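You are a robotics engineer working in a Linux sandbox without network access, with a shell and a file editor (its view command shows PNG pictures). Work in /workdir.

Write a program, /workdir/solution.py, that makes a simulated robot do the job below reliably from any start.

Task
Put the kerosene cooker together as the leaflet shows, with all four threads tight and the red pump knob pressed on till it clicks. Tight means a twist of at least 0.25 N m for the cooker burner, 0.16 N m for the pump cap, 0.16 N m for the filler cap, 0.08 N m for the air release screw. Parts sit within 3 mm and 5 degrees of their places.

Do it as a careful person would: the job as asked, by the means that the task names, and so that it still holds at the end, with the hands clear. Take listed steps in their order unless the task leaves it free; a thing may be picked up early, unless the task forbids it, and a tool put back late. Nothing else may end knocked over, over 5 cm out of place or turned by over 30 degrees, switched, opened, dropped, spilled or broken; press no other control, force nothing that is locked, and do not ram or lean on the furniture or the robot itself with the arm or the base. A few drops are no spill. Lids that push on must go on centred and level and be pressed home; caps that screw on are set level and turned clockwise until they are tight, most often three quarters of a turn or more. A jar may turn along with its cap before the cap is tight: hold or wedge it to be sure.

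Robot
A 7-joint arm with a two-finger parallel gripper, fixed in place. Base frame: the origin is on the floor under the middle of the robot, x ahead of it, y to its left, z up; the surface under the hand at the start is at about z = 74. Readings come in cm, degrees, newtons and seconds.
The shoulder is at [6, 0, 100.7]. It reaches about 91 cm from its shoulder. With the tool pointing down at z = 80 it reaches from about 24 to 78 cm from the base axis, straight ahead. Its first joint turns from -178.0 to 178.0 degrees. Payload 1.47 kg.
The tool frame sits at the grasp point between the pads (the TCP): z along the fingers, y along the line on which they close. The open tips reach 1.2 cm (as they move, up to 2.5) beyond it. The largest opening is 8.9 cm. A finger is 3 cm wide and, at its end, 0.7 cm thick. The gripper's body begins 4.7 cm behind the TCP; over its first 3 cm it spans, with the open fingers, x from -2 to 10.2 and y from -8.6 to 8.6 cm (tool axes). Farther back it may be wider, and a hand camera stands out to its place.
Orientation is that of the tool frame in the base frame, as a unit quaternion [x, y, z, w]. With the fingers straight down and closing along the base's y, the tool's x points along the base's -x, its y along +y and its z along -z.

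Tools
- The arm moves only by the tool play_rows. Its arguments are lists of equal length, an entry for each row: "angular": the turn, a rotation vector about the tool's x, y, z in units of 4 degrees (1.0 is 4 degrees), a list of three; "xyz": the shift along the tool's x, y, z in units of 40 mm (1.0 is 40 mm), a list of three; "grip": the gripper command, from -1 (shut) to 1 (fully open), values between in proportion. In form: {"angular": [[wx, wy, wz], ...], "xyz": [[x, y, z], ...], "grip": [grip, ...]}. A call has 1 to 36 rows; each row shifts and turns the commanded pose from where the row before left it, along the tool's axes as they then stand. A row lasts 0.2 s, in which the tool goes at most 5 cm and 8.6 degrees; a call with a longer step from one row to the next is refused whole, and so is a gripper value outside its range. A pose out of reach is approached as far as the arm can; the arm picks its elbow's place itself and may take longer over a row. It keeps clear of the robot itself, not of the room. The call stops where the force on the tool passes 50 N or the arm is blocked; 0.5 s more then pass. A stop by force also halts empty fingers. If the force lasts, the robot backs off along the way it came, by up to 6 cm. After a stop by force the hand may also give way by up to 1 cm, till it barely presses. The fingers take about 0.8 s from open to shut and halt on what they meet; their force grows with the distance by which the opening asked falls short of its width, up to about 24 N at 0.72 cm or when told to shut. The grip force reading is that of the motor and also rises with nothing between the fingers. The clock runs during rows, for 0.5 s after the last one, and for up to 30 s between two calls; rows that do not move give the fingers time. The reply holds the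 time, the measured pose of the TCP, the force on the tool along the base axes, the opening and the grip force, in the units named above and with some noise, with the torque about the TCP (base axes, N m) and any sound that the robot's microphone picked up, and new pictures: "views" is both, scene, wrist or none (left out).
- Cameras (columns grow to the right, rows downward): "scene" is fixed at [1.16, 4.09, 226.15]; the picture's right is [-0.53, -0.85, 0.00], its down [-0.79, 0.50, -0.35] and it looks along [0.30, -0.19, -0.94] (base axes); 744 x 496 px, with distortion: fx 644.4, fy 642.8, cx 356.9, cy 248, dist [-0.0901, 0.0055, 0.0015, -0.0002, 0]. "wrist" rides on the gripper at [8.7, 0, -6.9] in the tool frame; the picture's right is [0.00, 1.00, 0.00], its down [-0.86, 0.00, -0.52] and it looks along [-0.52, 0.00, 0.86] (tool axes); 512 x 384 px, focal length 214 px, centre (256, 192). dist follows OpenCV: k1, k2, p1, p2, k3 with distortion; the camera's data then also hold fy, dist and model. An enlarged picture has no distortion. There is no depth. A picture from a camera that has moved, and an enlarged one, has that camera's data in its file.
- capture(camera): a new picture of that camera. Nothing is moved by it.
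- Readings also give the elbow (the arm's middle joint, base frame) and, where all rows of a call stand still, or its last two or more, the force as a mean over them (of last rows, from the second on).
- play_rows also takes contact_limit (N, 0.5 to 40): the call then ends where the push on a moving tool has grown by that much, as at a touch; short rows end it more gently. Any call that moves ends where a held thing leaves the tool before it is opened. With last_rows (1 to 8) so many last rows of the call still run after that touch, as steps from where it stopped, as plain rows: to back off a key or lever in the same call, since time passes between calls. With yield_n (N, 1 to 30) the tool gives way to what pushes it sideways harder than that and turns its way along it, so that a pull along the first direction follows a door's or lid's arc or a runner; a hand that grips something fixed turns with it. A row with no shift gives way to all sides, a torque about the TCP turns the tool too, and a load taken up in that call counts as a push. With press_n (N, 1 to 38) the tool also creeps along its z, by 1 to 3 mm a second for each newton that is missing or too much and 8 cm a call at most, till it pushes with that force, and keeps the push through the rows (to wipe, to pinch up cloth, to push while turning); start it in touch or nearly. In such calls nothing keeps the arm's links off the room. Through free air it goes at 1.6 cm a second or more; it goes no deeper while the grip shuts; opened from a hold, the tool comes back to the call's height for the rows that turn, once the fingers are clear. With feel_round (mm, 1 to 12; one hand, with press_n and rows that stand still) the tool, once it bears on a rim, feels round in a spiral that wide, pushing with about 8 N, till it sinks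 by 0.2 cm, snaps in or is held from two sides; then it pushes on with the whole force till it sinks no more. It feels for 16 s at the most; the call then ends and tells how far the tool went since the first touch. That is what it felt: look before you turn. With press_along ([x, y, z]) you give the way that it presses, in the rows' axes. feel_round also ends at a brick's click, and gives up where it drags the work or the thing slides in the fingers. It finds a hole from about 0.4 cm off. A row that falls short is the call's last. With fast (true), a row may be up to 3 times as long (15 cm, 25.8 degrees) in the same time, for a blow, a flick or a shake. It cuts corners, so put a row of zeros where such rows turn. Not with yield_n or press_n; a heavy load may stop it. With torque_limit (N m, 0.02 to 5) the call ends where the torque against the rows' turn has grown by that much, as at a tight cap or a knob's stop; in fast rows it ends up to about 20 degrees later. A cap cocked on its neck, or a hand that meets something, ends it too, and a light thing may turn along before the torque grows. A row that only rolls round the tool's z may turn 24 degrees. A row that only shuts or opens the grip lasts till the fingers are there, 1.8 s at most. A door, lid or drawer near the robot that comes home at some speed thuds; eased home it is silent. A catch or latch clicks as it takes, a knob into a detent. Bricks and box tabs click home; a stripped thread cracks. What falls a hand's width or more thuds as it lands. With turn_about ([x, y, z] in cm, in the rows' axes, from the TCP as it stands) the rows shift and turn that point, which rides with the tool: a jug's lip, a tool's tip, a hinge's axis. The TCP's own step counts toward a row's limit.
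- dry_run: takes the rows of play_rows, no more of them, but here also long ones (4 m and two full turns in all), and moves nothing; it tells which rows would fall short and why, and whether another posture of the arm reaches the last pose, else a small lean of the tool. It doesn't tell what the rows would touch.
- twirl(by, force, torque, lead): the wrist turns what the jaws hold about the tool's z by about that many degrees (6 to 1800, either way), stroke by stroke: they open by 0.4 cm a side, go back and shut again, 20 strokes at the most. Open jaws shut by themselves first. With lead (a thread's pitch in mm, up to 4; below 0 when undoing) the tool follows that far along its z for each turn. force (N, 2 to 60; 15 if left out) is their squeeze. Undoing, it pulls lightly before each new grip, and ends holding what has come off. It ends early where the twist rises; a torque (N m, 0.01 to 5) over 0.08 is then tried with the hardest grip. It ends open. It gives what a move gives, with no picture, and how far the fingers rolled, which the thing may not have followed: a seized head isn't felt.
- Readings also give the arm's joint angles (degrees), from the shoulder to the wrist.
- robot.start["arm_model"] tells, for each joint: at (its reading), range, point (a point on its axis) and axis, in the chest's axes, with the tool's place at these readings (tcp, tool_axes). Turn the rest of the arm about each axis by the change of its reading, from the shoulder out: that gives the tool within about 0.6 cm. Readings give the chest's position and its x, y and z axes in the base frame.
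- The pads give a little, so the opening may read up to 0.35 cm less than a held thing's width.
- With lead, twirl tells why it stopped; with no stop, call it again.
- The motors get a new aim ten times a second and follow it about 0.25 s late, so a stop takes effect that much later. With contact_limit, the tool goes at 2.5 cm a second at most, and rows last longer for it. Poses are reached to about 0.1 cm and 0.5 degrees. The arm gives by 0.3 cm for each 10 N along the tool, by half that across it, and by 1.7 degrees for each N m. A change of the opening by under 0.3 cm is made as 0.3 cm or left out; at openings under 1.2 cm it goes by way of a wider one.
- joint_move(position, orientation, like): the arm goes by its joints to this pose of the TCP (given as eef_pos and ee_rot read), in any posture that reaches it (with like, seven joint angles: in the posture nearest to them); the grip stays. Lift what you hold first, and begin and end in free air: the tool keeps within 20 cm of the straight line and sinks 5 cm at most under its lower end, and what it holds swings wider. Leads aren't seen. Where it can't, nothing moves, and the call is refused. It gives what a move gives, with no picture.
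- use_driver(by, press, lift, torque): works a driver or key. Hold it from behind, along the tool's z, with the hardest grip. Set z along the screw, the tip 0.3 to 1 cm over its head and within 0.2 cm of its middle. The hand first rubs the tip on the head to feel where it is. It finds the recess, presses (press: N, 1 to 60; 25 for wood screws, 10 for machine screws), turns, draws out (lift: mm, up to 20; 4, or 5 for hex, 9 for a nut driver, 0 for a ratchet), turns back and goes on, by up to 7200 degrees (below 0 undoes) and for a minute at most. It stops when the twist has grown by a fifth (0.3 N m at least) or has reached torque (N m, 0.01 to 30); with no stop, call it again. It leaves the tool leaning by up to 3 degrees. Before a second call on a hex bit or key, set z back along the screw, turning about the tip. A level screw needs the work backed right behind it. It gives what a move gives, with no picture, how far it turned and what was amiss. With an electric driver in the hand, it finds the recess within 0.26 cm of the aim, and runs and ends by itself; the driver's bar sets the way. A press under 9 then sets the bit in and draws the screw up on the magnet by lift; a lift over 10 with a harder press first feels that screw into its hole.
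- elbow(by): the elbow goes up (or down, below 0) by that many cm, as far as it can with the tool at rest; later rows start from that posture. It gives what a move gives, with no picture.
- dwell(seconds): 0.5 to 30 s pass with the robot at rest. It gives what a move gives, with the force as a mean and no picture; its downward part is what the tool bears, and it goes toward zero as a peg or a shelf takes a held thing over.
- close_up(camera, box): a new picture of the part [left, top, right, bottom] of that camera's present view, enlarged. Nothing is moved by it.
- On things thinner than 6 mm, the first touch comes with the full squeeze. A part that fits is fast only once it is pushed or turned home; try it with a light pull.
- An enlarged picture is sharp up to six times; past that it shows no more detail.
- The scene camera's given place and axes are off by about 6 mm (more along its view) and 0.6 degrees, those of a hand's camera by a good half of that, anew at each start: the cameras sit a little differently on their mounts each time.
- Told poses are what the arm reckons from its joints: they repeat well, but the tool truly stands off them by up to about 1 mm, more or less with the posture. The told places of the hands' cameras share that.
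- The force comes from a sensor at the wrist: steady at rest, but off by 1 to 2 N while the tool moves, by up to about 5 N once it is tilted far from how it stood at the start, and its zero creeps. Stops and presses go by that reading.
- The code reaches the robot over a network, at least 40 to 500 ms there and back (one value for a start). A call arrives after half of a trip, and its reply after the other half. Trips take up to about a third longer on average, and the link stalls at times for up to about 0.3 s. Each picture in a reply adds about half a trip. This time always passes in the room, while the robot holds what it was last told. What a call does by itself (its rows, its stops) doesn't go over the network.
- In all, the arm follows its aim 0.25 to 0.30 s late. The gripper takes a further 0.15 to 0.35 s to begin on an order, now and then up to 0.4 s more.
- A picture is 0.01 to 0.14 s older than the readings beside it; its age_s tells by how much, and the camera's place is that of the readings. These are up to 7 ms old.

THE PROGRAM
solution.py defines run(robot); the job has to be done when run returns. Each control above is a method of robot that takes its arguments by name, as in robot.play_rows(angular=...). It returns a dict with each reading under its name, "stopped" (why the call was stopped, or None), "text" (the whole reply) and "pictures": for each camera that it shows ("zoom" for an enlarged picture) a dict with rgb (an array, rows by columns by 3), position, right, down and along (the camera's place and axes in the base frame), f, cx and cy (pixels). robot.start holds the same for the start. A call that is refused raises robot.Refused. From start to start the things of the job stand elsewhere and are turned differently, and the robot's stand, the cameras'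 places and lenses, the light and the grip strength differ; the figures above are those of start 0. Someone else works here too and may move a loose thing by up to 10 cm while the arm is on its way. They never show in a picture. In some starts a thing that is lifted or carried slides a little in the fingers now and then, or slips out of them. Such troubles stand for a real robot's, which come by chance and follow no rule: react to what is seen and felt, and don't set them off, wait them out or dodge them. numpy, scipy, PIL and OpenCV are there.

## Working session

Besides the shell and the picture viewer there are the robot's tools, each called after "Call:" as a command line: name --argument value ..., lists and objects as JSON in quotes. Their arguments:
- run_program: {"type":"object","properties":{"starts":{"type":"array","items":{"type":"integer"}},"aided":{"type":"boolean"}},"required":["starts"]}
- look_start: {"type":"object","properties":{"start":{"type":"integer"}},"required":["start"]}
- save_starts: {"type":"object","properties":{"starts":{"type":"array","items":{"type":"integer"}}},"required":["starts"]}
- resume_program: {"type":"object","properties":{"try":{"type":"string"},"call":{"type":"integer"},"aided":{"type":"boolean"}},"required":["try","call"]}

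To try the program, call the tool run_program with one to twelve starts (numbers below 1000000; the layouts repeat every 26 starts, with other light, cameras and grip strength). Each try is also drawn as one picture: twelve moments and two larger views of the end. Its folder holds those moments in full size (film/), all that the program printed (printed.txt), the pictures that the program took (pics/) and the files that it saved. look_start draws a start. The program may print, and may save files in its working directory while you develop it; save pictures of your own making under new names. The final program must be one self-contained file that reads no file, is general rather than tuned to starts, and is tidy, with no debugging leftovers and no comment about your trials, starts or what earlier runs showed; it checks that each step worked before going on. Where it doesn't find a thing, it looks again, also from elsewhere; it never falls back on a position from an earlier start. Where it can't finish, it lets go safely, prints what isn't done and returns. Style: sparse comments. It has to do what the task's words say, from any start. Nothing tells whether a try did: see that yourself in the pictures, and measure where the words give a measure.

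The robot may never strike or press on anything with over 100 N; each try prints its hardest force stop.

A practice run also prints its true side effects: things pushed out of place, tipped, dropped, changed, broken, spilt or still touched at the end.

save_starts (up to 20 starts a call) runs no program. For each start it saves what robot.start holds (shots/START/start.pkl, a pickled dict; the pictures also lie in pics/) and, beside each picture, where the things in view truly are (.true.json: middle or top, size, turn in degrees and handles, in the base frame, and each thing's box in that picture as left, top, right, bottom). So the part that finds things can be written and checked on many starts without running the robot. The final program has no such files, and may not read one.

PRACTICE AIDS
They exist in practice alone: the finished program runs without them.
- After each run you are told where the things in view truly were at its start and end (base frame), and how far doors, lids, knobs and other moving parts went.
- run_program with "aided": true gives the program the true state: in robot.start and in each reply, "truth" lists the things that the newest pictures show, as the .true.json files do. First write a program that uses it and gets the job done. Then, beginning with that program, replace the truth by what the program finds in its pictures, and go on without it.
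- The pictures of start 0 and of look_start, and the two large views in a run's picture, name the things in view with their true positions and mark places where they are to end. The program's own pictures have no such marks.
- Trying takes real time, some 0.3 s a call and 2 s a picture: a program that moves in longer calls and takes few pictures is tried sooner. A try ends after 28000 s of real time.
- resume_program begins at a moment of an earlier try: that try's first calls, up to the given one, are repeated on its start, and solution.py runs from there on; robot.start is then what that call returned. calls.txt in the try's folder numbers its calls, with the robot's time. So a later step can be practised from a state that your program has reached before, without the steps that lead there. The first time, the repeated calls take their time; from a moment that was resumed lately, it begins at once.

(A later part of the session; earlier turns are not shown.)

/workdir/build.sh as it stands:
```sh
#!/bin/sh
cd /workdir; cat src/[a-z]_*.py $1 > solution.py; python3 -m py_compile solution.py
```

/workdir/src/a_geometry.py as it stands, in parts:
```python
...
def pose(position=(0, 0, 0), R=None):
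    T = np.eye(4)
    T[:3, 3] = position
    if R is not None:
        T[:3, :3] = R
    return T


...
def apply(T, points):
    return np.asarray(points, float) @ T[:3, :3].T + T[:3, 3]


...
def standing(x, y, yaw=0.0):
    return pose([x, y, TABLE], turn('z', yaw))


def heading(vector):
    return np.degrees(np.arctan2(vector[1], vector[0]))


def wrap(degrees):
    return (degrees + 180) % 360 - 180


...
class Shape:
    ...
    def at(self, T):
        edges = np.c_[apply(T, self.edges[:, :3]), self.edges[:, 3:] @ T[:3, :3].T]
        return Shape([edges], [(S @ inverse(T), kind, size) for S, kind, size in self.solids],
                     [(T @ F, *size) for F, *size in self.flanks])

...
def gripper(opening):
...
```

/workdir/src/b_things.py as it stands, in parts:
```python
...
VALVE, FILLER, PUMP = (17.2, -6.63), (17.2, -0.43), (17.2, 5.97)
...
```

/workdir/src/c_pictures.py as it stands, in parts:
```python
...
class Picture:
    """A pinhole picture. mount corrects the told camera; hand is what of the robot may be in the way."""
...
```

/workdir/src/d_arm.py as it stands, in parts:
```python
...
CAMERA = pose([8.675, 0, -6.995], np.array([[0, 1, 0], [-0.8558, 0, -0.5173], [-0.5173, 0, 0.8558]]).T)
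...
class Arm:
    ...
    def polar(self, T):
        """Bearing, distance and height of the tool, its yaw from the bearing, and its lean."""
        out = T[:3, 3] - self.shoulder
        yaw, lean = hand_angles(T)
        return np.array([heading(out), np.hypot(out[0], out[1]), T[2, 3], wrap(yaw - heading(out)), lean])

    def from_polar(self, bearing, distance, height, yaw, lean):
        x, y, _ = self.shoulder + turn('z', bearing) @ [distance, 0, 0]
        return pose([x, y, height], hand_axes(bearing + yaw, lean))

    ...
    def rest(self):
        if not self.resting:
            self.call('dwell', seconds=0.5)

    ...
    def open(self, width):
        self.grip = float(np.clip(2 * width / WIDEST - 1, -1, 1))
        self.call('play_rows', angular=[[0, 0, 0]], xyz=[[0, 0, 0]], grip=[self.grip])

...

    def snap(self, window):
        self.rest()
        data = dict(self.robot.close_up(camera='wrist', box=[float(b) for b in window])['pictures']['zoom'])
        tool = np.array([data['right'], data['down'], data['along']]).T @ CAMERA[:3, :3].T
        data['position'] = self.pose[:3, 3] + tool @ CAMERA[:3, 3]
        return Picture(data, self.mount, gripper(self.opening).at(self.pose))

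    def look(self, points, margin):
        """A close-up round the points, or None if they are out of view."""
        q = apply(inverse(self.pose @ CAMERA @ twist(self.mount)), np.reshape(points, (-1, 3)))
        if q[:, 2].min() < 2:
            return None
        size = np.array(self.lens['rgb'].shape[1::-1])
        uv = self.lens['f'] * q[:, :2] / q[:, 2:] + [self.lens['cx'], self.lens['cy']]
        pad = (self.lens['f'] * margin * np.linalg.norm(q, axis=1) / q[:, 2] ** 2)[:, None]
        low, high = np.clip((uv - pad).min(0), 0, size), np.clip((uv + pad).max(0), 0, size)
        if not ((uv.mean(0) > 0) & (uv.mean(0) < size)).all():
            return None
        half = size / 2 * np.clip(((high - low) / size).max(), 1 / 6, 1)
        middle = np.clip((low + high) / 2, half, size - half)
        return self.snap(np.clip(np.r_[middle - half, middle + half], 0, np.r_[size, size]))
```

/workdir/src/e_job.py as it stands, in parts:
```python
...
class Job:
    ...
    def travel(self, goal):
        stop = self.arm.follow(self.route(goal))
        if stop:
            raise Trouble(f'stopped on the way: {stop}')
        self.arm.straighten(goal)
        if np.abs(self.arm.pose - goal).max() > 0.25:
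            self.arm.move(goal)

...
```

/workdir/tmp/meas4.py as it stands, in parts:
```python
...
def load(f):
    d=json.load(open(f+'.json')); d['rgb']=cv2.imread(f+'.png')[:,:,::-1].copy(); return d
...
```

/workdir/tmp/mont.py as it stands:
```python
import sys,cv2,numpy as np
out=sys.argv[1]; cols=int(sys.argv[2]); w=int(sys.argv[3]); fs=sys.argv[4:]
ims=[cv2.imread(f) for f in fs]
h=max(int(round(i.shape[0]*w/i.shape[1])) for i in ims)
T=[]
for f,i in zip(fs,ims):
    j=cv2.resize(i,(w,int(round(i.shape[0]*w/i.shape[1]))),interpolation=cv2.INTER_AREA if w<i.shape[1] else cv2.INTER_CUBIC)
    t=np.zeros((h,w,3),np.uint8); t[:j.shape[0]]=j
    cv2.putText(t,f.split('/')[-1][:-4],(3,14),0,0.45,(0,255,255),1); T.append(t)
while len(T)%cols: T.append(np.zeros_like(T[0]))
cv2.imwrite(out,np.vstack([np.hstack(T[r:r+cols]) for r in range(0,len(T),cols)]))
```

```bash
cd /workdir && grep -v "^    \. " runs/009_start4/log.txt | cut -c1-330; grep -n "twirl\|stopped" runs/009_start4/log.txt | cut -c1-520
```

```text
['air screw', 'block', 'body', 'burner', 'filler cap', 'holder', 'inner cap', 'knob', 'leg 1', 'leg 2', 'leg 3', 'leg 4', 'outer cap', 'pan support', 'plunger', 'pump cap', 'spirit cup', 'wind ring']
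steps 0 [[0, 13, 12, 12, 12, 21, 20, 20, 34, 33, 33, 33, 22, 22, 22, 12, 12, 13, 1, 2, 2, 2, -8, -8], [0, -3, -3, -3, -3, -3, -3, -3, -4, -4, -4, -5, -7, -6, -6, -3, -3, -3, -2, -2, -2, -2, -2, -2], [0, 0, 1, 1, 1, -1, -1, -1, -1, 0, 0, 0, -1, -2, -1, -1, -2, -2, -1, -2, -1, -1, -2, -1]]
steps 1 [[0, 2, 2, 2, 2, -2, -1, -1, -5, -5, -5, -5, -3, -3, -3, -1, -1, -1, 1, 0, 0, 0, 1, 1], [0, -12, -10, -11, -11, -19, -18, -18, -29, -28, -28, -28, -17, -17, -18, -9, -10, -10, 2, 1, 1, 1, 13, 12], [0, -1, 0, 0, 0, -1, -1, -1, -1, -1, -1, -1, 0, 0, 0, 1, 1, 1, -1, -1, -1, -1, 0, 0]]
mount [-0.06, 0.12, 0.48, -0.02, -0.35, -0.14] [48.62, 5.04, 74.0]
== spirit cup
plan [44.38, 63.92, 76.45, 0.0, 0.0] [6.76, 42.91, 81.65, 0.0, 0.0]
  fit 1 spirit cup score 0.74 x [0.06, 0.01, 0.0, 0.0, 0.0, 0.0] at [51.76, 44.71, 74.0]
  fit 2 spirit cup score 0.62 x [0.02, 0.03, -0.05, 0.0, 0.26, 0.0] at [51.75, 44.68, 79.0]
  fit 3 spirit cup score 0.64 x [-0.02, -0.0, 0.02, 0.0, -0.22, 0.0] at [48.7, 5.04, 87.5]
  fit 4 stud score 0.72 x [-0.06, -0.04, 0.0, 0.0, 0.0, 0.0] at [48.56, 5.0, 74.0]
before [0.05, 0.04, 2.16]
after [0.04, 0.05, -0.01]
  fit 5 spirit cup score 0.64 x [0.01, 0.0, -0.02, 0.0, 0.5, 0.0] at [48.62, 5.05, 79.21]
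after, seen [0.06, 0.05, 0.01]
  fit 6 spirit cup score 0.71 x [0.01, -0.0, -0.02, 0.0, 0.0, 0.0] at [48.63, 5.05, 79.19]
seen [0.07, 0.05, -0.01]
== burner
plan [32.82, 68.65, 80.82, 0.0, 0.0] [6.76, 42.91, 86.3, 0.0, 0.0]
  fit 7 burner score 0.72 x [0.02, 0.07, 0.0, 0.0, 0.0, 0.0] at [63.72, 37.27, 74.0]
  fit 8 burner score 0.68 x [0.02, 0.06, -0.08, 0.0, 0.12, 0.0] at [63.78, 37.26, 79.05]
  fit 9 burner score 0.69 x [-0.03, 0.01, 0.06, 0.0, -1.64, 0.0] at [48.47, 5.06, 87.68]
  fit 10 stud score 0.67 x [-0.03, -0.02, 0.0, 0.0, 0.0, 0.0] at [48.59, 5.02, 74.0]
before [0.01, -0.09, 1.96]
after [0.06, -0.09, 1.42]
  fit 11 burner score 0.67 x [0.0, -0.0, -0.01, 0.0, 0.55, 0.0] at [48.71, 4.93, 80.91]
after, seen [0.12, -0.09, 1.43]
  fit 12 burner score 0.64 x [-0.3, -0.09, -0.66, 0.0, 0.0, 0.0] at [48.53, 4.99, 79.82]
seen [-0.06, -0.03, 0.34]
== inner cap
plan [52.31, 39.56, 77.89, 0.0, 0.0] [6.76, 42.91, 87.89, 0.0, 0.0]
  fit 13 inner cap score 0.77 x [0.05, -0.02, 0.0, 0.0, 0.0, 0.0] at [30.25, 31.28, 74.0]
  fit 14 inner cap score 0.62 x [-0.04, -0.03, 0.02, 0.0, -0.56, 0.0] at [30.23, 31.19, 78.93]
  fit 15 inner cap score 0.66 x [-0.01, 0.01, 0.01, 0.0, 0.03, 0.0] at [48.47, 5.0, 89.84]
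  fit 16 burner score 0.65 x [0.06, 0.05, 0.0, 0.0, 0.0, 0.0] at [48.59, 5.04, 79.82]
before [0.03, -0.06, 1.75]
after [-0.01, -0.02, 0.3]
  fit 17 inner cap score 0.69 x [0.0, -0.0, 0.0, 0.0, -0.47, 0.0] at [48.56, 5.02, 84.3]
after, seen [-0.03, -0.02, 0.3]
  fit 18 inner cap score 0.78 x [0.1, 0.01, 0.04, 0.0, 0.0, 0.0] at [48.67, 5.03, 84.34]
seen [0.08, -0.01, 0.34]
== outer cap
plan [-6.15, 27.95, 77.91, 0.0, 0.0] [6.76, 42.91, 87.91, 0.0, 0.0]
  fit 19 outer cap score 0.64 x [0.0, 0.02, 0.0, 0.0, 0.0, 0.0] at [33.8, -2.98, 74.0]
  fit 20 outer cap score 0.03 x [-0.15, 0.03, 1.11, 0.0, -1.24, 0.0] at [33.55, -2.95, 77.93]
  fit 21 outer cap score 0.02 x [0.55, -0.03, 0.84, 0.0, -12.85, 0.0] at [48.26, 4.96, 89.94]
  fit 22 burner score 0.71 x [0.04, 0.01, 0.0, 0.0, 0.0, 0.0] at [48.57, 5.0, 79.82]
before [-0.03, 0.08, 3.08]
after [0.05, -0.02, -0.24]
  fit 23 outer cap score 0.59 x [0.73, -0.04, 0.13, 0.0, -5.34, 0.0] at [48.98, 5.06, 83.78]
after, seen [0.41, 0.06, -0.22]
  fit 24 outer cap score 0.5 x [0.2, -0.14, 0.61, 0.0, 0.0, 0.0] at [49.18, 4.93, 84.39]
seen [0.61, -0.08, 0.39]
== wind ring
plan [44.48, 45.26, 76.97, 0.0, 0.0] [6.76, 42.91, 86.77, 0.0, 0.0]
  fit 25 wind ring score 0.72 x [0.02, 0.07, 0.0, 0.0, 0.0, 0.0] at [38.32, 31.77, 74.0]
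  fit 26 wind ring score 0.67 x [0.01, -0.05, -0.03, 0.0, 0.71, 0.0] at [38.35, 31.79, 79.06]
  fit 27 wind ring score 0.61 x [0.01, -0.0, -0.0, 0.0, -0.11, 0.0] at [48.69, 5.11, 93.93]
  fit 28 outer cap score 0.51 x [0.45, 0.27, 0.0, 0.0, 0.0, 0.0] at [49.63, 5.2, 84.39]
before [-0.02, 0.02, 3.9]
after [-0.05, 0.0, 1.73]
  fit 29 wind ring score 0.58 x [-0.14, 0.01, 0.09, 0.0, -1.23, 0.0] at [49.41, 5.17, 85.44]
after, seen [-0.22, -0.03, 1.64]
  fit 30 wind ring score 0.32 x [0.34, 0.36, -0.75, 0.0, 0.0, 0.0] at [49.75, 5.53, 84.69]
seen [0.12, 0.34, 0.89]
== leg 1
plan [39.77, 56.45, 87.39, 0.0, 0.0] [19.02, 36.51, 87.79, 0.0, 0.0]
  fit 31 leg 1 score 0.73 x [0.02, -0.02, 0.0, 0.0, 0.0, 0.0] at [49.42, 36.08, 74.6]
  fit 32 leg 1 score 0.48 x [-0.58, 0.06, -0.13, 0.0, -11.22, 0.0] at [47.37, 34.27, 79.91]
  fit 33 leg 1 score 0.5 x [0.57, -0.0, -0.0, 0.0, 10.92, 0.0] at [40.36, 11.81, 83.67]
  fit 34 socket 1 score 0.76 x [-0.04, -0.04, 0.0, 0.0, 0.0, 0.0] at [40.48, 11.85, 74.0]
before [-0.02, 0.01, 4.73]
after [0.0, -0.03, 0.2]
  fit 35 leg 1 score 0.33 x [0.49, 0.07, -0.83, 0.0, -7.76, 0.0] at [39.55, 11.43, 76.15]
after, seen [-0.93, -0.43, 1.15]
  fit 36 leg 1 score 0.16 x [-0.66, -0.27, -0.63, 0.0, 0.0, 0.0] at [38.89, 11.15, 75.52]
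seen [-1.59, -0.7, 0.52]
== leg 2
plan [35.5, 53.05, 87.39, 0.0, 0.0] [14.88, 51.18, 87.79, -0.0, 0.0]
  fit 37 leg 1 score 0.75 x [-0.0, -0.04, 0.0, 0.0, 0.0, 0.0] at [49.2, 30.76, 74.6]
  fit 38 leg 1 score 0.53 x [-0.0, 0.04, -0.01, 0.0, 0.12, 0.0] at [49.2, 30.76, 79.62]
  fit 39 leg 1 score 0.51 x [0.01, -0.01, -0.02, 0.0, -0.12, 0.0] at [55.52, 13.2, 83.8]
  fit 40 socket 1 score 0.71 x [-0.05, -0.01, 0.0, 0.0, 0.0, 0.0] at [55.42, 13.12, 74.0]
before [0.02, -0.02, 4.7]
after [-0.02, 0.01, 0.22]
  fit 41 leg 1 score 0.52 x [0.01, -0.01, -0.01, 0.0, -0.32, 0.0] at [55.35, 13.12, 75.23]
after, seen [-0.07, -0.0, 0.23]
  fit 42 leg 1 score 0.72 x [0.1, -0.01, -0.0, 0.0, 0.0, 0.0] at [55.45, 13.11, 75.23]
seen [0.03, -0.01, 0.23]
== leg 3
plan [30.58, 49.94, 87.39, 0.0, 0.0] [-4.87, 35.89, 87.79, 0.0, 0.0]
  fit 43 leg 1 score 0.73 x [0.02, 0.01, 0.0, 0.0, 0.0, 0.0] at [49.02, 25.41, 74.6]
  fit 44 leg 1 score 0.59 x [-0.03, -0.03, -0.03, 0.0, 0.38, 0.0] at [49.02, 25.44, 79.65]
  fit 45 leg 1 score 0.38 x [1.34, 0.03, 0.45, 0.0, -8.41, 0.0] at [41.61, -3.09, 83.5]
  fit 46 socket 1 score 0.74 x [-0.07, -0.01, 0.0, 0.0, 0.0, 0.0] at [41.7, -3.07, 74.0]
before [0.03, 0.01, 4.7]
after [0.01, -0.01, 2.74]
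  fit 47 leg 1 score 0.43 x [-0.87, -0.11, -0.18, 0.0, -13.35, 0.0] at [38.23, -2.67, 77.79]
after, seen [-3.46, 0.4, 2.79]
  fit 48 leg 1 score 0.06 x [0.16, 0.55, -0.08, 0.0, 0.0, 0.0] at [38.39, -2.12, 77.71]
seen [-3.3, 0.95, 2.71]
== leg 4
plan [25.17, 47.28, 87.39, 0.0, -0.0] [-2.04, 50.74, 87.79, 0.0, 0.0]
  fit 49 leg 1 score 0.72 x [-0.04, -0.01, 0.0, 0.0, 0.0, 0.0] at [48.76, 20.09, 74.6]
  fit 50 leg 1 score 0.41 x [-0.02, -0.01, 0.02, 0.0, 0.33, 0.0] at [48.87, 20.09, 79.57]
  fit 51 leg 1 score 0.43 x [0.05, -0.0, -0.04, 0.0, -0.05, 0.0] at [56.8, -1.81, 83.63]
  fit 52 socket 1 score 0.68 x [-0.07, -0.02, 0.0, 0.0, 0.0, 0.0] at [56.64, -1.83, 74.0]
before [-0.0, 0.01, 4.7]
after [-0.05, 0.04, 0.25]
  fit 53 leg 1 score 0.44 x [-0.03, -0.0, 0.17, 0.0, 4.46, 0.0] at [57.42, -1.82, 75.12]
after, seen [0.78, 0.01, 0.12]
  fit 54 leg 1 score 0.66 x [-0.78, -0.02, 0.13, 0.0, 0.0, 0.0] at [56.63, -1.84, 75.25]
seen [-0.01, -0.01, 0.25]
44:    . 134.7 play_rows 27 {'contact_limit': 5} [48.63, 5.07, 81.62] F [-0.4, 0.0, 0.9] M [0.01, -0.02, 0.0] o 5.4 27.7 q  stopped in row 21: the force on the tool changed by as much as was asked; the commanded pose now lies on the row's line, as far along as the tool got ["stopped in row 21: the force on the tool changed by as much as was asked; the commanded pose now lies on the row's line, as far along as the tool got"]
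83:    . 179.7 play_rows 25 {'contact_limit': 5} [48.59, 4.97, 87.61] F [-0.4, -0.1, 0.2] M [0.06, 0.08, 0.01] o 4.61 27.6 q  stopped in row 8: the force on the tool changed by as much as was asked; the commanded pose now lies on the row's line, as far along as the tool got ["stopped in row 8: the force on the tool changed by as much as was asked; the commanded pose now lies on the row's line, as far along as the tool got"]
88:    . 248.6 twirl  {'by': 1440, 'force': 20, 'torque': 0.33, 'lead': 1.0} [48.62, 5.11, 87.27] F [0.0, 0.3, -0.1] M [-0.05, -0.01, 0.01] o 6.84 0.1 q [0, -1, 7, 135, -1, 45, 152]  ['mean force: [0.1, 0.25, -0.67]', 'fingers rolled: 1050.0', 'strokes: 7']
125:    . 295.9 play_rows 23 {'contact_limit': 5} [48.65, 5.03, 88.24] F [-0.1, -0.1, 0.4] M [0.0, 0.0, 0.02] o 2.41 27.4 q  stopped in row 16: the force on the tool changed by as much as was asked; the commanded pose now lies on the row's line, as far along as the tool got ["stopped in row 16: the force on the tool changed by as much as was asked; the commanded pose now lies on the row's line, as far along as the tool got"]
164:    . 342.1 play_rows 34 {'contact_limit': 5} [47.66, 4.87, 89.4] F [-0.5, -0.1, 0.6] M [0.0, -0.04, 0.03] o 0.0 22.4 q  stopped in row 31: the force on the tool changed by as much as was asked; the commanded pose now lies on the row's line, as far along as the tool got ["stopped in row 31: the force on the tool changed by as much as was asked; the commanded pose now lies on the row's line, as far along as the tool got"]
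196:    . 382.4 play_rows 36 {'contact_limit': 5} [49.57, 5.21, 88.42] F [-0.3, 0.2, 0.4] M [0.01, -0.04, 0.01] o 5.51 27.9 q  stopped in row 21: the force on the tool changed by as much as was asked; the commanded pose now lies on the row's line, as far along as the tool got ["stopped in row 21: the force on the tool changed by as much as was asked; the commanded pose now lies on the row's line, as far along as the tool got"]
227:    . 426.1 play_rows 12 {'contact_limit': 5} [40.53, 11.88, 88.05] F [-0.4, -0.3, 0.0] M [0.04, -0.04, 0.02] o 1.19 27.6 q  stopped in row 5: the force on the tool changed by as much as was asked; the commanded pose now lies on the row's line, as far along as the tool got ["stopped in row 5: the force on the tool changed by as much as was asked; the commanded pose now lies on the row's line, as far along as the tool got"]
260:    . 468.8 play_rows 12 {'contact_limit': 5} [55.42, 13.09, 87.89] F [-0.6, 0.3, -0.1] M [-0.04, -0.04, 0.02] o 1.19 28.0 q  stopped in row 5: the force on the tool changed by as much as was asked; the commanded pose now lies on the row's line, as far along as the tool got ["stopped in row 5: the force on the tool changed by as much as was asked; the commanded pose now lies on the row's line, as far along as the tool got"]
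292:    . 506.3 play_rows 36 {'contact_limit': 5} [40.1, -2.93, 90.68] F [0.2, -0.3, -0.3] M [0.0, -0.1, 0.03] o 1.15 27.5 q  stopped in row 20: the force on the tool changed by as much as was asked; the commanded pose now lies on the row's line, as far along as the tool got ["stopped in row 20: the force on the tool changed by as much as was asked; the commanded pose now lies on the row's line, as far along as the tool got"]
323:    . 546.6 play_rows 12 {'contact_limit': 5} [56.66, -1.77, 87.98] F [0.1, 0.1, 0.3] M [-0.03, -0.03, 0.02] o 1.19 28.0 q  stopped in row 5: the force on the tool changed by as much as was asked; the commanded pose now lies on the row's line, as far along as the tool got ["stopped in row 5: the force on the tool changed by as much as was asked; the commanded pose now lies on the row's line, as far along as the tool got"]
```

View /workdir/runs/009_start4/film.png

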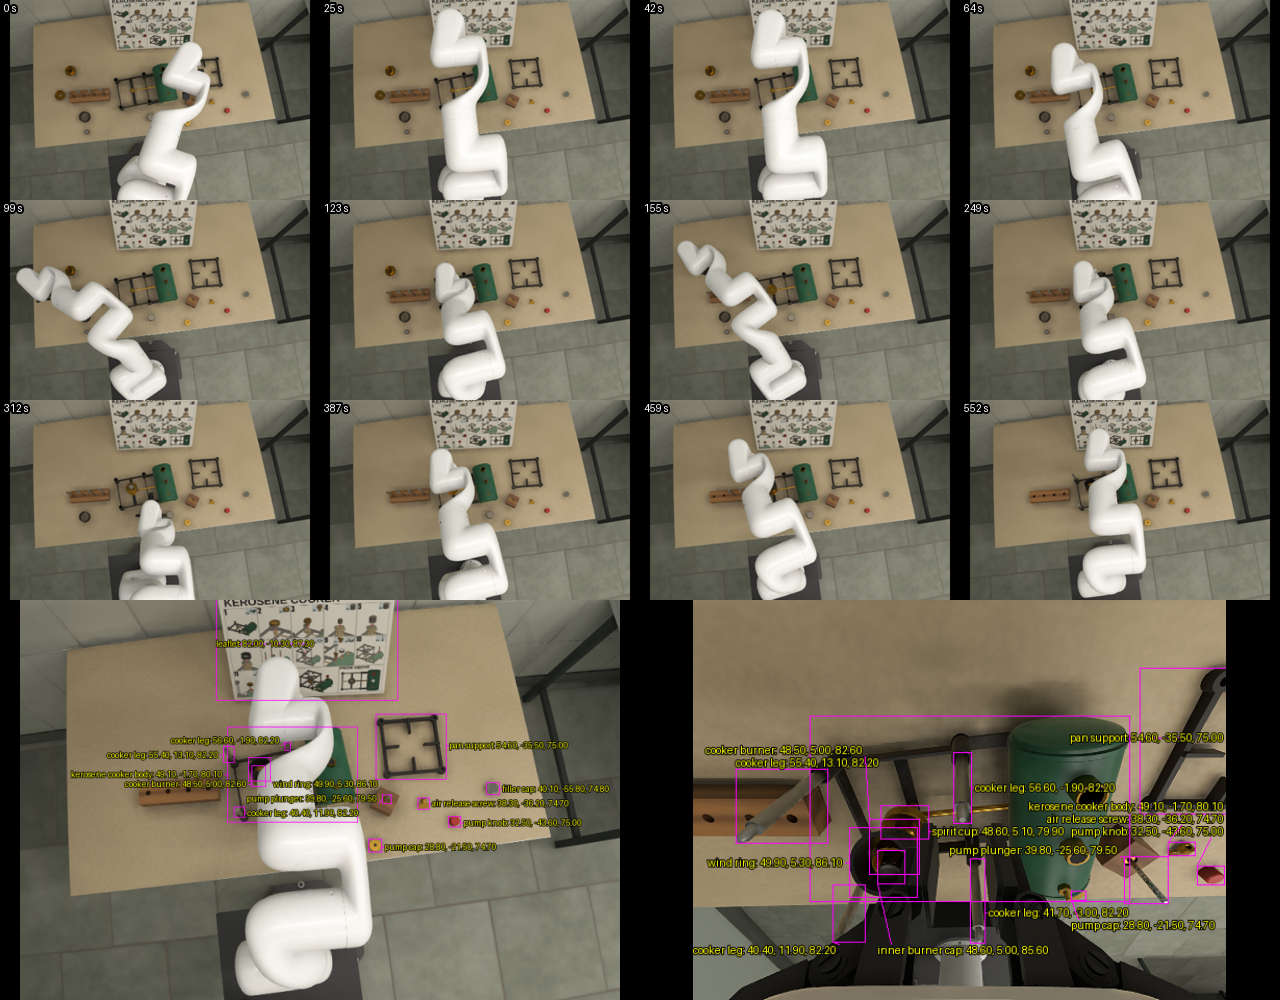

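```bash
cd /workdir && sed -n 78,92p runs/009_start4/log.txt | cut -c1-200; sed -n 133,156p runs/009_start4/log.txt | cut -c1-200; cd runs/009_start4; python3 ../../tmp/mont.py ../../tmp/a.png 5 380 f019*.jpg f020*.jpg f012*.jpg f017*.jpg f018*jpg f031*jpg f032*jpg f033*jpg f034*jpg f035*jpg f038*jpg f039*jpg f041*jpg f045*jpg f042*jpg
```

```text
    . 174.5 dwell   [48.61, 5.03, 88.19] F [0.4, -0.1, -1.3] M [0.01, 0.05, 0.0] o 4.61 26.9 q   ['mean force: [0.45, 0.03, -1.32]']
    . 175.4 play_rows 1  [48.61, 5.03, 88.19] F [0.4, 0.0, -1.3] M [0.0, 0.05, 0.0] o 4.61 27.4 q   
    . 176.5 dwell   [48.61, 5.03, 88.19] F [0.5, 0.1, -1.3] M [-0.01, 0.07, 0.0] o 4.61 27.3 q   ['mean force: [0.43, 0.03, -1.32]']
    . 177.4 play_rows 1  [48.6, 4.91, 88.25] F [0.4, 0.1, -1.2] M [-0.02, 0.05, 0.0] o 4.61 27.3 q   
before [0.01, -0.09, 1.96]
    . 179.7 play_rows 25 {'contact_limit': 5} [48.59, 4.97, 87.61] F [-0.4, -0.1, 0.2] M [0.06, 0.08, 0.01] o 4.61 27.6 q  stopped in row 8: the force on the tool changed by as much as was asked; the 
    . 180.8 dwell   [48.61, 4.97, 87.71] F [0.1, 0.1, -1.0] M [0.0, 0.04, 0.0] o 4.61 27.8 q   ['mean force: [-0.08, -0.08, -0.69]']
after [0.06, -0.09, 1.42]
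  fit 11 burner score 0.67 x [0.0, -0.0, -0.01, 0.0, 0.55, 0.0] at [48.71, 4.93, 80.91]
after, seen [0.12, -0.09, 1.43]
    . 248.6 twirl  {'by': 1440, 'force': 20, 'torque': 0.33, 'lead': 1.0} [48.62, 5.11, 87.27] F [0.0, 0.3, -0.1] M [-0.05, -0.01, 0.01] o 6.84 0.1 q [0, -1, 7, 135, -1, 45, 152]  ['mean force: [0.1, 
    . 249.9 play_rows 1  [48.62, 5.11, 87.27] F [0.0, 0.3, -0.2] M [-0.05, -0.01, 0.01] o 6.05 0.0 q   ['mean force: [-0.03, 0.35, -0.12]']
    . 251.2 play_rows 3  [48.57, 5.1, 93.29] F [0.1, -0.2, 0.1] M [0.03, 0.0, 0.01] o 6.05 0.0 q   
    . 252.3 dwell   [48.58, 5.1, 93.26] F [0.2, 0.0, -0.1] M [0.01, 0.01, 0.0] o 6.05 0.1 q   ['mean force: [-0.03, -0.09, -0.03]']
  fit 12 burner score 0.64 x [-0.3, -0.09, -0.66, 0.0, 0.0, 0.0] at [48.53, 4.99, 79.82]
  fit 18 inner cap score 0.78 x [0.1, 0.01, 0.04, 0.0, 0.0, 0.0] at [48.67, 5.03, 84.34]
seen [0.08, -0.01, 0.34]
== outer cap
plan [-6.15, 27.95, 77.91, 0.0, 0.0] [6.76, 42.91, 87.91, 0.0, 0.0]
    . 303.4 play_rows 1  [48.66, 5.01, 94.21] F [0.1, 0.4, 0.0] M [-0.06, 0.02, 0.0] o 5.8 0.1 q   ['mean force: [0.15, 0.4, 0.06]']
    . 306.3 play_rows 11  [33.79, -2.97, 84.97] F [0.2, 0.0, 0.1] M [-0.01, 0.02, 0.02] o 5.8 0.0 q [0, -27, -7, 164, -5, 44, 4]  
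    . 307.5 dwell   [33.77, -2.96, 84.94] F [0.0, -0.1, 0.0] M [0.02, -0.02, 0.01] o 5.8 0.2 q   ['mean force: [-0.08, -0.05, -0.03]']
  fit 19 outer cap score 0.64 x [0.0, 0.02, 0.0, 0.0, 0.0, 0.0] at [33.8, -2.98, 74.0]
    . 309.2 play_rows 2  [33.82, -2.96, 80.31] F [0.2, -0.8, 0.5] M [0.12, 0.01, 0.01] o 5.8 0.0 q   
    . 310.4 dwell   [33.81, -2.96, 80.31] F [0.0, -0.4, 0.3] M [0.06, -0.02, 0.01] o 5.8 0.1 q   ['mean force: [-0.07, -0.42, 0.33]']
    . 312.5 play_rows 7 {'contact_limit': 6} [33.87, -3.0, 77.96] F [-0.1, 0.0, -0.1] M [0.01, -0.02, 0.03] o 5.8 0.0 q   
    . 314.2 play_rows 1  [33.85, -2.99, 77.89] F [-0.1, 0.1, 0.0] M [-0.01, -0.02, 0.01] o 0.0 23.2 q   ['mean force: [-0.13, 0.05, 0.05]']
    . 315.9 play_rows 5  [33.83, -2.96, 82.95] F [-0.4, 0.2, -0.1] M [-0.03, -0.07, 0.01] o 0.0 22.7 q   
    . 317.1 dwell   [33.8, -2.95, 82.93] F [-0.4, 0.1, 0.0] M [0.0, -0.07, 0.01] o 0.0 23.0 q   ['mean force: [-0.31, 0.15, -0.05]']
  fit 20 outer cap score 0.03 x [-0.15, 0.03, 1.11, 0.0, -1.24, 0.0] at [33.55, -2.95, 77.93]
    . 320.9 play_rows 12  [48.75, 5.1, 95.65] F [0.0, 0.2, -0.2] M [-0.03, -0.01, 0.01] o 0.0 23.0 q [8, -6, 0, 126, 0, 61, 0]  
    . 322.1 dwell   [48.71, 5.06, 95.64] F [0.0, 0.5, -0.2] M [-0.07, -0.01, 0.01] o 0.0 22.7 q   ['mean force: [-0.03, 0.41, -0.22]']
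  fit 21 outer cap score 0.02 x [0.55, -0.03, 0.84, 0.0, -12.85, 0.0] at [48.26, 4.96, 89.94]
  fit 22 burner score 0.71 x [0.04, 0.01, 0.0, 0.0, 0.0, 0.0] at [48.57, 5.0, 79.82]
    . 324.6 play_rows 2  [47.64, 4.9, 92.72] F [-0.1, -0.3, 0.2] M [0.04, -0.02, 0.04] o 0.0 22.9 q   
    . 325.8 dwell   [47.59, 4.92, 92.73] F [-0.3, -0.1, -0.1] M [0.01, -0.07, 0.03] o 0.0 22.5 q   ['mean force: [-0.34, -0.04, -0.11]']
    . 326.8 play_rows 1  [47.61, 4.9, 92.72] F [-0.5, 0.0, -0.1] M [0.0, -0.1, 0.03] o 0.0 23.3 q   
    . 327.9 dwell   [47.62, 4.9, 92.72] F [-0.3, 0.0, 0.0] M [0.0, -0.07, 0.03] o 0.0 22.3 q   ['mean force: [-0.36, -0.02, -0.1]']
    . 328.9 play_rows 1  [47.58, 4.82, 92.7] F [-0.5, 0.1, 0.2] M [-0.01, -0.08, 0.02] o 0.0 22.6 q   
```

View /workdir/tmp/a.png

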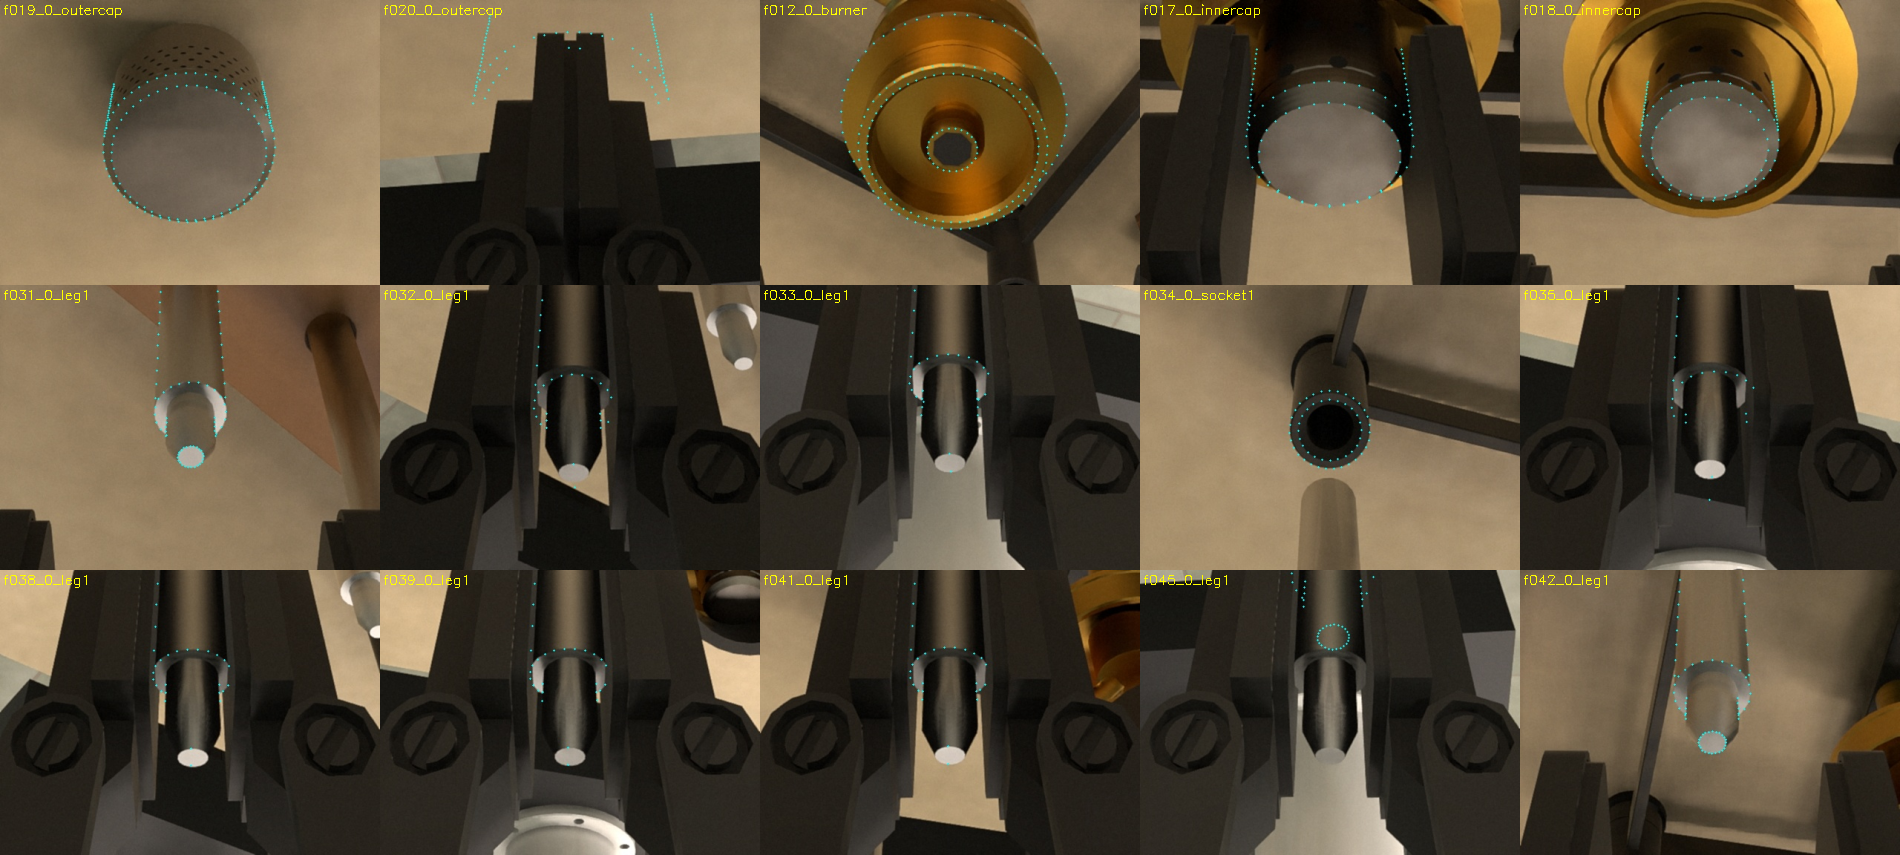

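```bash
cd /workdir && ls runs/009_start4/film; python3 tmp/mont.py tmp/a.png 2 744 runs/009_start4/film/*0[7-9]*scene* runs/009_start4/film/*10*scene* 2>/dev/null || echo no; cat > tmp/st.py <<'E'
import pickle,json
exec(open('src/a_geometry.py').read()+open('src/b_things.py').read())
for n in range(26):
    d={}
    for c in('scene','wrist'):
        t=json.load(open(f'shots/{n}/pics/000_{c}.true.json')); t=t if isinstance(t,list) else t['things']
        for x in t: d[x['name']+(str(x['centre']) if x['name']=='cooker leg' else '')]=x
    s=pickle.load(open(f'shots/{n}/start.pkl','rb')); sh=np.array([6,0])
    pol=lambda p:(round(np.hypot(*(p[:2]-sh))),round(heading(p[:2]-sh)))
    b=d.get('kerosene cooker body'); out=[n]
    if b:
        B=standing(*b['centre'][:2],b['yaw'])@pose([-6.78,.14,0]); out+=['stud',pol(B[:3,3]),'v/f/p',[pol(apply(B,[*q,0]))[0] for q in(VALVE,FILLER,PUMP)],'yaw',round(wrap(b['yaw']-heading(B[:2,3]-sh)))]
    a=d.get('air release screw')
    if a: out+=['screw',pol(np.array(a['centre'])),round(wrap(a['yaw']-heading(a['centre'][:2]-sh)))]
    P=[pol(np.array(x['centre'])) for k,x in d.items() if k!='leaflet']
    out+=['dist',min(p[0] for p in P),max(p[0] for p in P),'bear',min(p[1] for p in P),max(p[1] for p in P),'start',pol(np.array(s['eef_pos'])),round(s['eef_pos'][2]),len(d)]
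    print(*out)
E
python3 tmp/st.py
```

```text
00_0s.png
01_25s.png
02_42s.png
03_64s.png
04_99s.png
05_123s.png
06_155s.png
07_249s.png
08_312s.png
09_387s.png
10_459s.png
11_552s.png
no
0 stud (42, -45) v/f/p [59, 59, 59] yaw -1 screw (51, -85) 129 dist 30 83 bear -85 11 start (34, -3) 105 15
1 stud (61, 3) v/f/p [61, 67, 72] yaw -75 screw (45, -25) -136 dist 42 83 bear -47 46 start (45, 30) 110 16
2 stud (54, 43) v/f/p [49, 55, 61] yaw -95 screw (61, -6) 151 dist 35 76 bear -6 96 start (42, 47) 113 16
3 stud (47, 63) v/f/p [38, 44, 50] yaw -111 screw (57, -4) -32 dist 45 78 bear -4 91 start (46, 49) 111 16
4 stud (43, 7) v/f/p [40, 45, 51] yaw -92 screw (49, -48) -42 dist 28 69 bear -59 52 start (43, -23) 104 16
5 stud (57, 47) v/f/p [67, 61, 55] yaw 86 screw (47, 21) -104 dist 34 75 bear 10 96 start (46, 35) 107 16
6 stud (41, -2) v/f/p [43, 48, 53] yaw -76 screw (51, -63) -69 dist 25 68 bear -63 47 start (41, -34) 112 16
7 stud (63, 40) v/f/p [49, 46, 45] yaw 167 screw (61, 23) -66 dist 50 84 bear 1 88 start (33, 3) 110 16
8 stud (43, 2) v/f/p [40, 46, 52] yaw -90 screw (52, -39) -170 dist 25 66 bear -62 49 start (30, 21) 112 16
9 stud (55, 66) v/f/p [48, 54, 61] yaw -101 screw (42, 8) -168 dist 31 72 bear 8 104 start (33, 21) 112 16
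10 stud (58, 57) v/f/p [51, 57, 63] yaw -99 screw (38, 25) 103 dist 31 72 bear 5 93 start (47, 87) 105 16
11 stud (60, 54) v/f/p [50, 56, 63] yaw -109 screw (64, 3) 0 dist 41 75 bear -2 93 start (39, 2) 109 16
12 stud (49, -2) v/f/p [43, 49, 55] yaw -99 screw (33, -41) 156 dist 32 70 bear -54 54 start (42, -45) 111 16
13 stud (39, -38) v/f/p [56, 56, 57] yaw -7 screw (53, -66) -81 dist 27 82 bear -91 7 start (48, -38) 103 16
14 stud (60, 50) v/f/p [43, 42, 42] yaw 177 screw (61, -13) 97 dist 32 68 bear -13 93 start (47, 65) 110 16
15 stud (52, 44) v/f/p [62, 56, 50] yaw 87 screw (61, 0) -155 dist 32 69 bear 0 102 start (40, 93) 107 16
16 stud (47, 37) v/f/p [65, 64, 63] yaw 13 screw (50, 0) 148 dist 38 81 bear -6 89 start (33, 11) 108 16
17 stud (53, 44) v/f/p [63, 57, 51] yaw 85 screw (57, 30) 10 dist 31 77 bear -1 99 start (37, 77) 106 16
18 stud (60, 53) v/f/p [56, 62, 68] yaw -92 screw (54, 25) -165 dist 43 76 bear 2 84 start (47, -4) 103 16
19 stud (48, 16) v/f/p [36, 42, 48] yaw -120 screw (45, -25) -112 dist 25 76 bear -53 57 start (34, 14) 108 16
20 stud (52, 36) v/f/p [70, 69, 69] yaw 6 screw (65, 5) 125 dist 40 82 bear -1 87 start (33, -6) 106 16
21 stud (45, 11) v/f/p [62, 62, 63] yaw -8 screw (49, -45) -159 dist 42 84 bear -45 58 start (41, -34) 111 16
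22 stud (57, 15) v/f/p [48, 55, 61] yaw -107 screw (37, -38) -159 dist 33 70 bear -38 54 start (43, 24) 107 16
23 stud (46, 51) v/f/p [63, 63, 64] yaw -6 screw (66, 8) -153 dist 32 68 bear 8 90 start (38, 12) 103 16
24 stud (63, 29) v/f/p [64, 58, 52] yaw 118 screw (56, -3) 98 dist 39 78 bear -3 88 start (33, -2) 107 16
25 stud (40, 59) v/f/p [55, 56, 58] yaw -17 screw (39, 35) 36 dist 39 78 bear -1 98 start (39, 66) 111 16
```

```bash
cd /workdir && python3 - <<'E'
import cv2,numpy as np
I=[cv2.imread(f'runs/009_start4/film/{n}.png') for n in('07_249s','08_312s','09_387s','10_459s')]
print(I[0].shape)
h,w=I[0].shape[:2]
I=[cv2.resize(i[int(.25*h):int(.8*h),int(.1*w):int(.7*w)],None,fx=2,fy=2,interpolation=cv2.INTER_CUBIC) for i in I]
cv2.imwrite('tmp/a.png',np.vstack([np.hstack(I[:2]),np.hstack(I[2:])]))
E
```

```text
(400, 640, 3)
```

View /workdir/tmp/a.png

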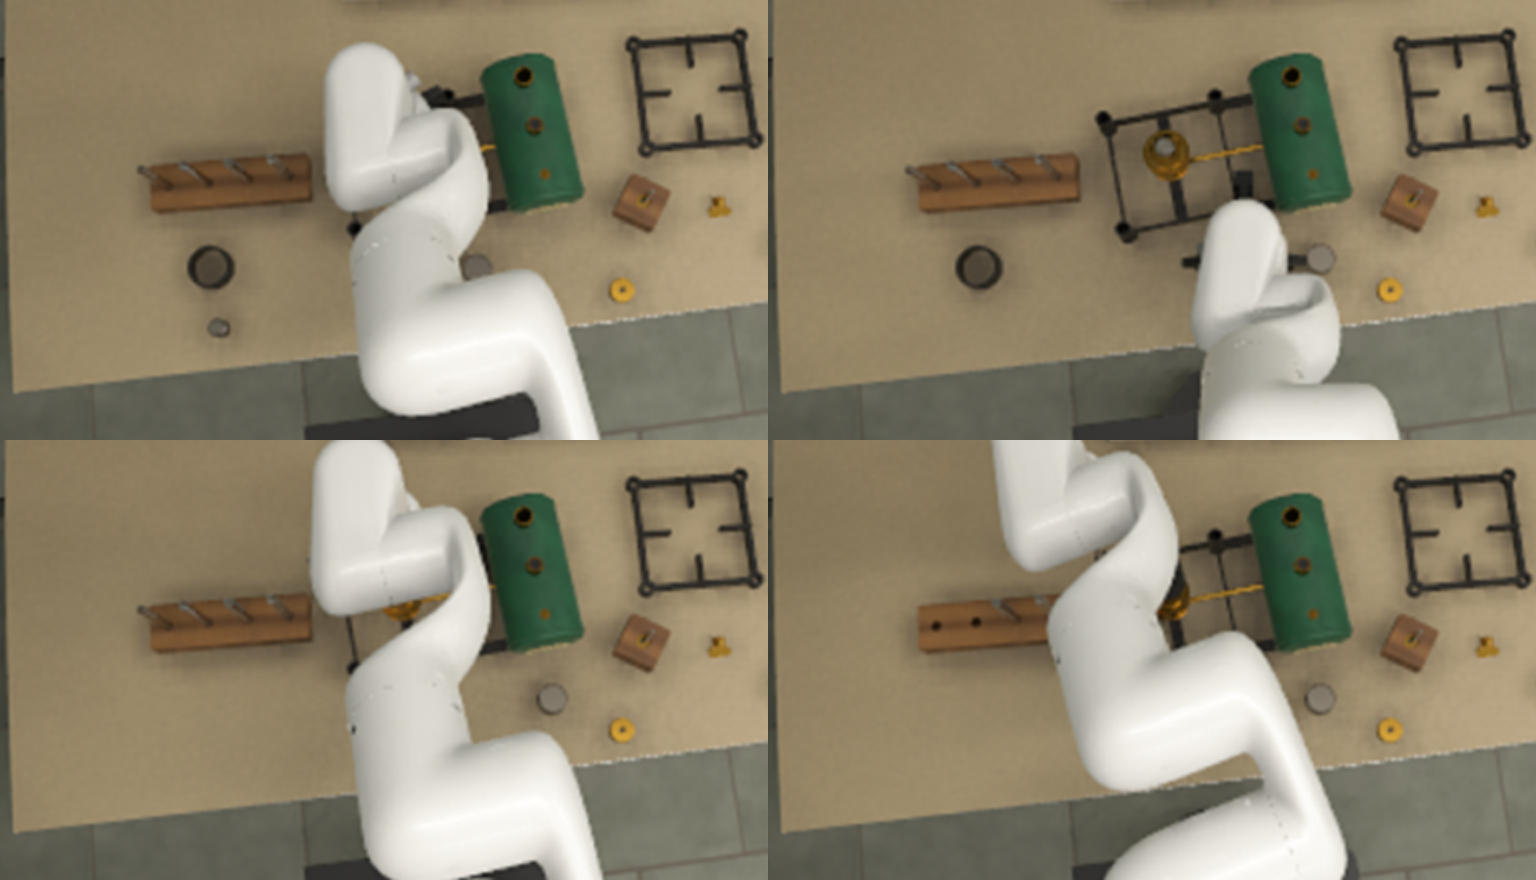

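```bash
cd /workdir
python3 - <<'E'
s=open('src/d_arm.py').read()
old=s[s.index("    def snap(self, window):"):s.index("    def look(self, points, margin):")]
new='''    def snap(self, *rows):
        """One picture, pieced together from rows of equal close-ups."""
        self.rest()
        tiles = [[self.robot.close_up(camera='wrist', box=[float(b) for b in window])['pictures']['zoom']
                  for window in row] for row in rows]
        data = dict(tiles[0][0], rgb=np.vstack([np.hstack([tile['rgb'] for tile in row]) for row in tiles]))
        tool = np.array([data['right'], data['down'], data['along']]).T @ CAMERA[:3, :3].T
        data['position'] = self.pose[:3, 3] + tool @ CAMERA[:3, 3]
        return Picture(data, self.mount, gripper(self.opening).at(self.pose))

    def overview(self):
        return self.snap(*[[(x, y, x + 160, y + 120) for x in (96, 256)] for y in (0, 120, 240)])

'''
s=s.replace(old,new).replace("return self.snap(np.clip(np.r_[middle - half, middle + half], 0, np.r_[size, size]))","return self.snap([np.clip(np.r_[middle - half, middle + half], 0, np.r_[size, size])])")
open('src/d_arm.py','w').write(s)
E
cat > tmp/exp2.py <<'E'
def run(robot):
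    job=Job(robot); arm=job.arm; out=[]; truth={}
    def add(tr):
        for t in tr: truth[t['name']+(str(t['centre']) if t['name']=='cooker leg' else '')]=t
    add(robot.start['truth'])
    b0=arm.polar(arm.pose)[0]
    P=np.array([t['centre'][:2] for t in truth.values()])-arm.shoulder[:2]; B=np.degrees(np.arctan2(P[:,1],P[:,0]))
    bs=[b0+30*k for k in range(-6,7) if B.min()-18<b0+30*k<B.max()+18]
    for b in bs:
        job.travel(arm.from_polar(b,50,118,0,20))
        p=arm.overview(); r=robot.capture(camera='wrist'); add(r['truth'])
        out.append(dict(png=cv2.imencode('.png',p.rgb)[1],f=p.f,centre=p.centre,told=p.told,tool=arm.pose,bearing=b))
    pickle.dump((out,list(truth.values()),b0),open('survey.pkl','wb'))
E
cat tmp/devlib.py tmp/exp2.py > tmp/d.py; ./build.sh tmp/d.py; df -h /workdir | tail -1; du -sh runs
```

```text
/dev/vda        252G  1.7G   80G   3% /
241M	runs
```

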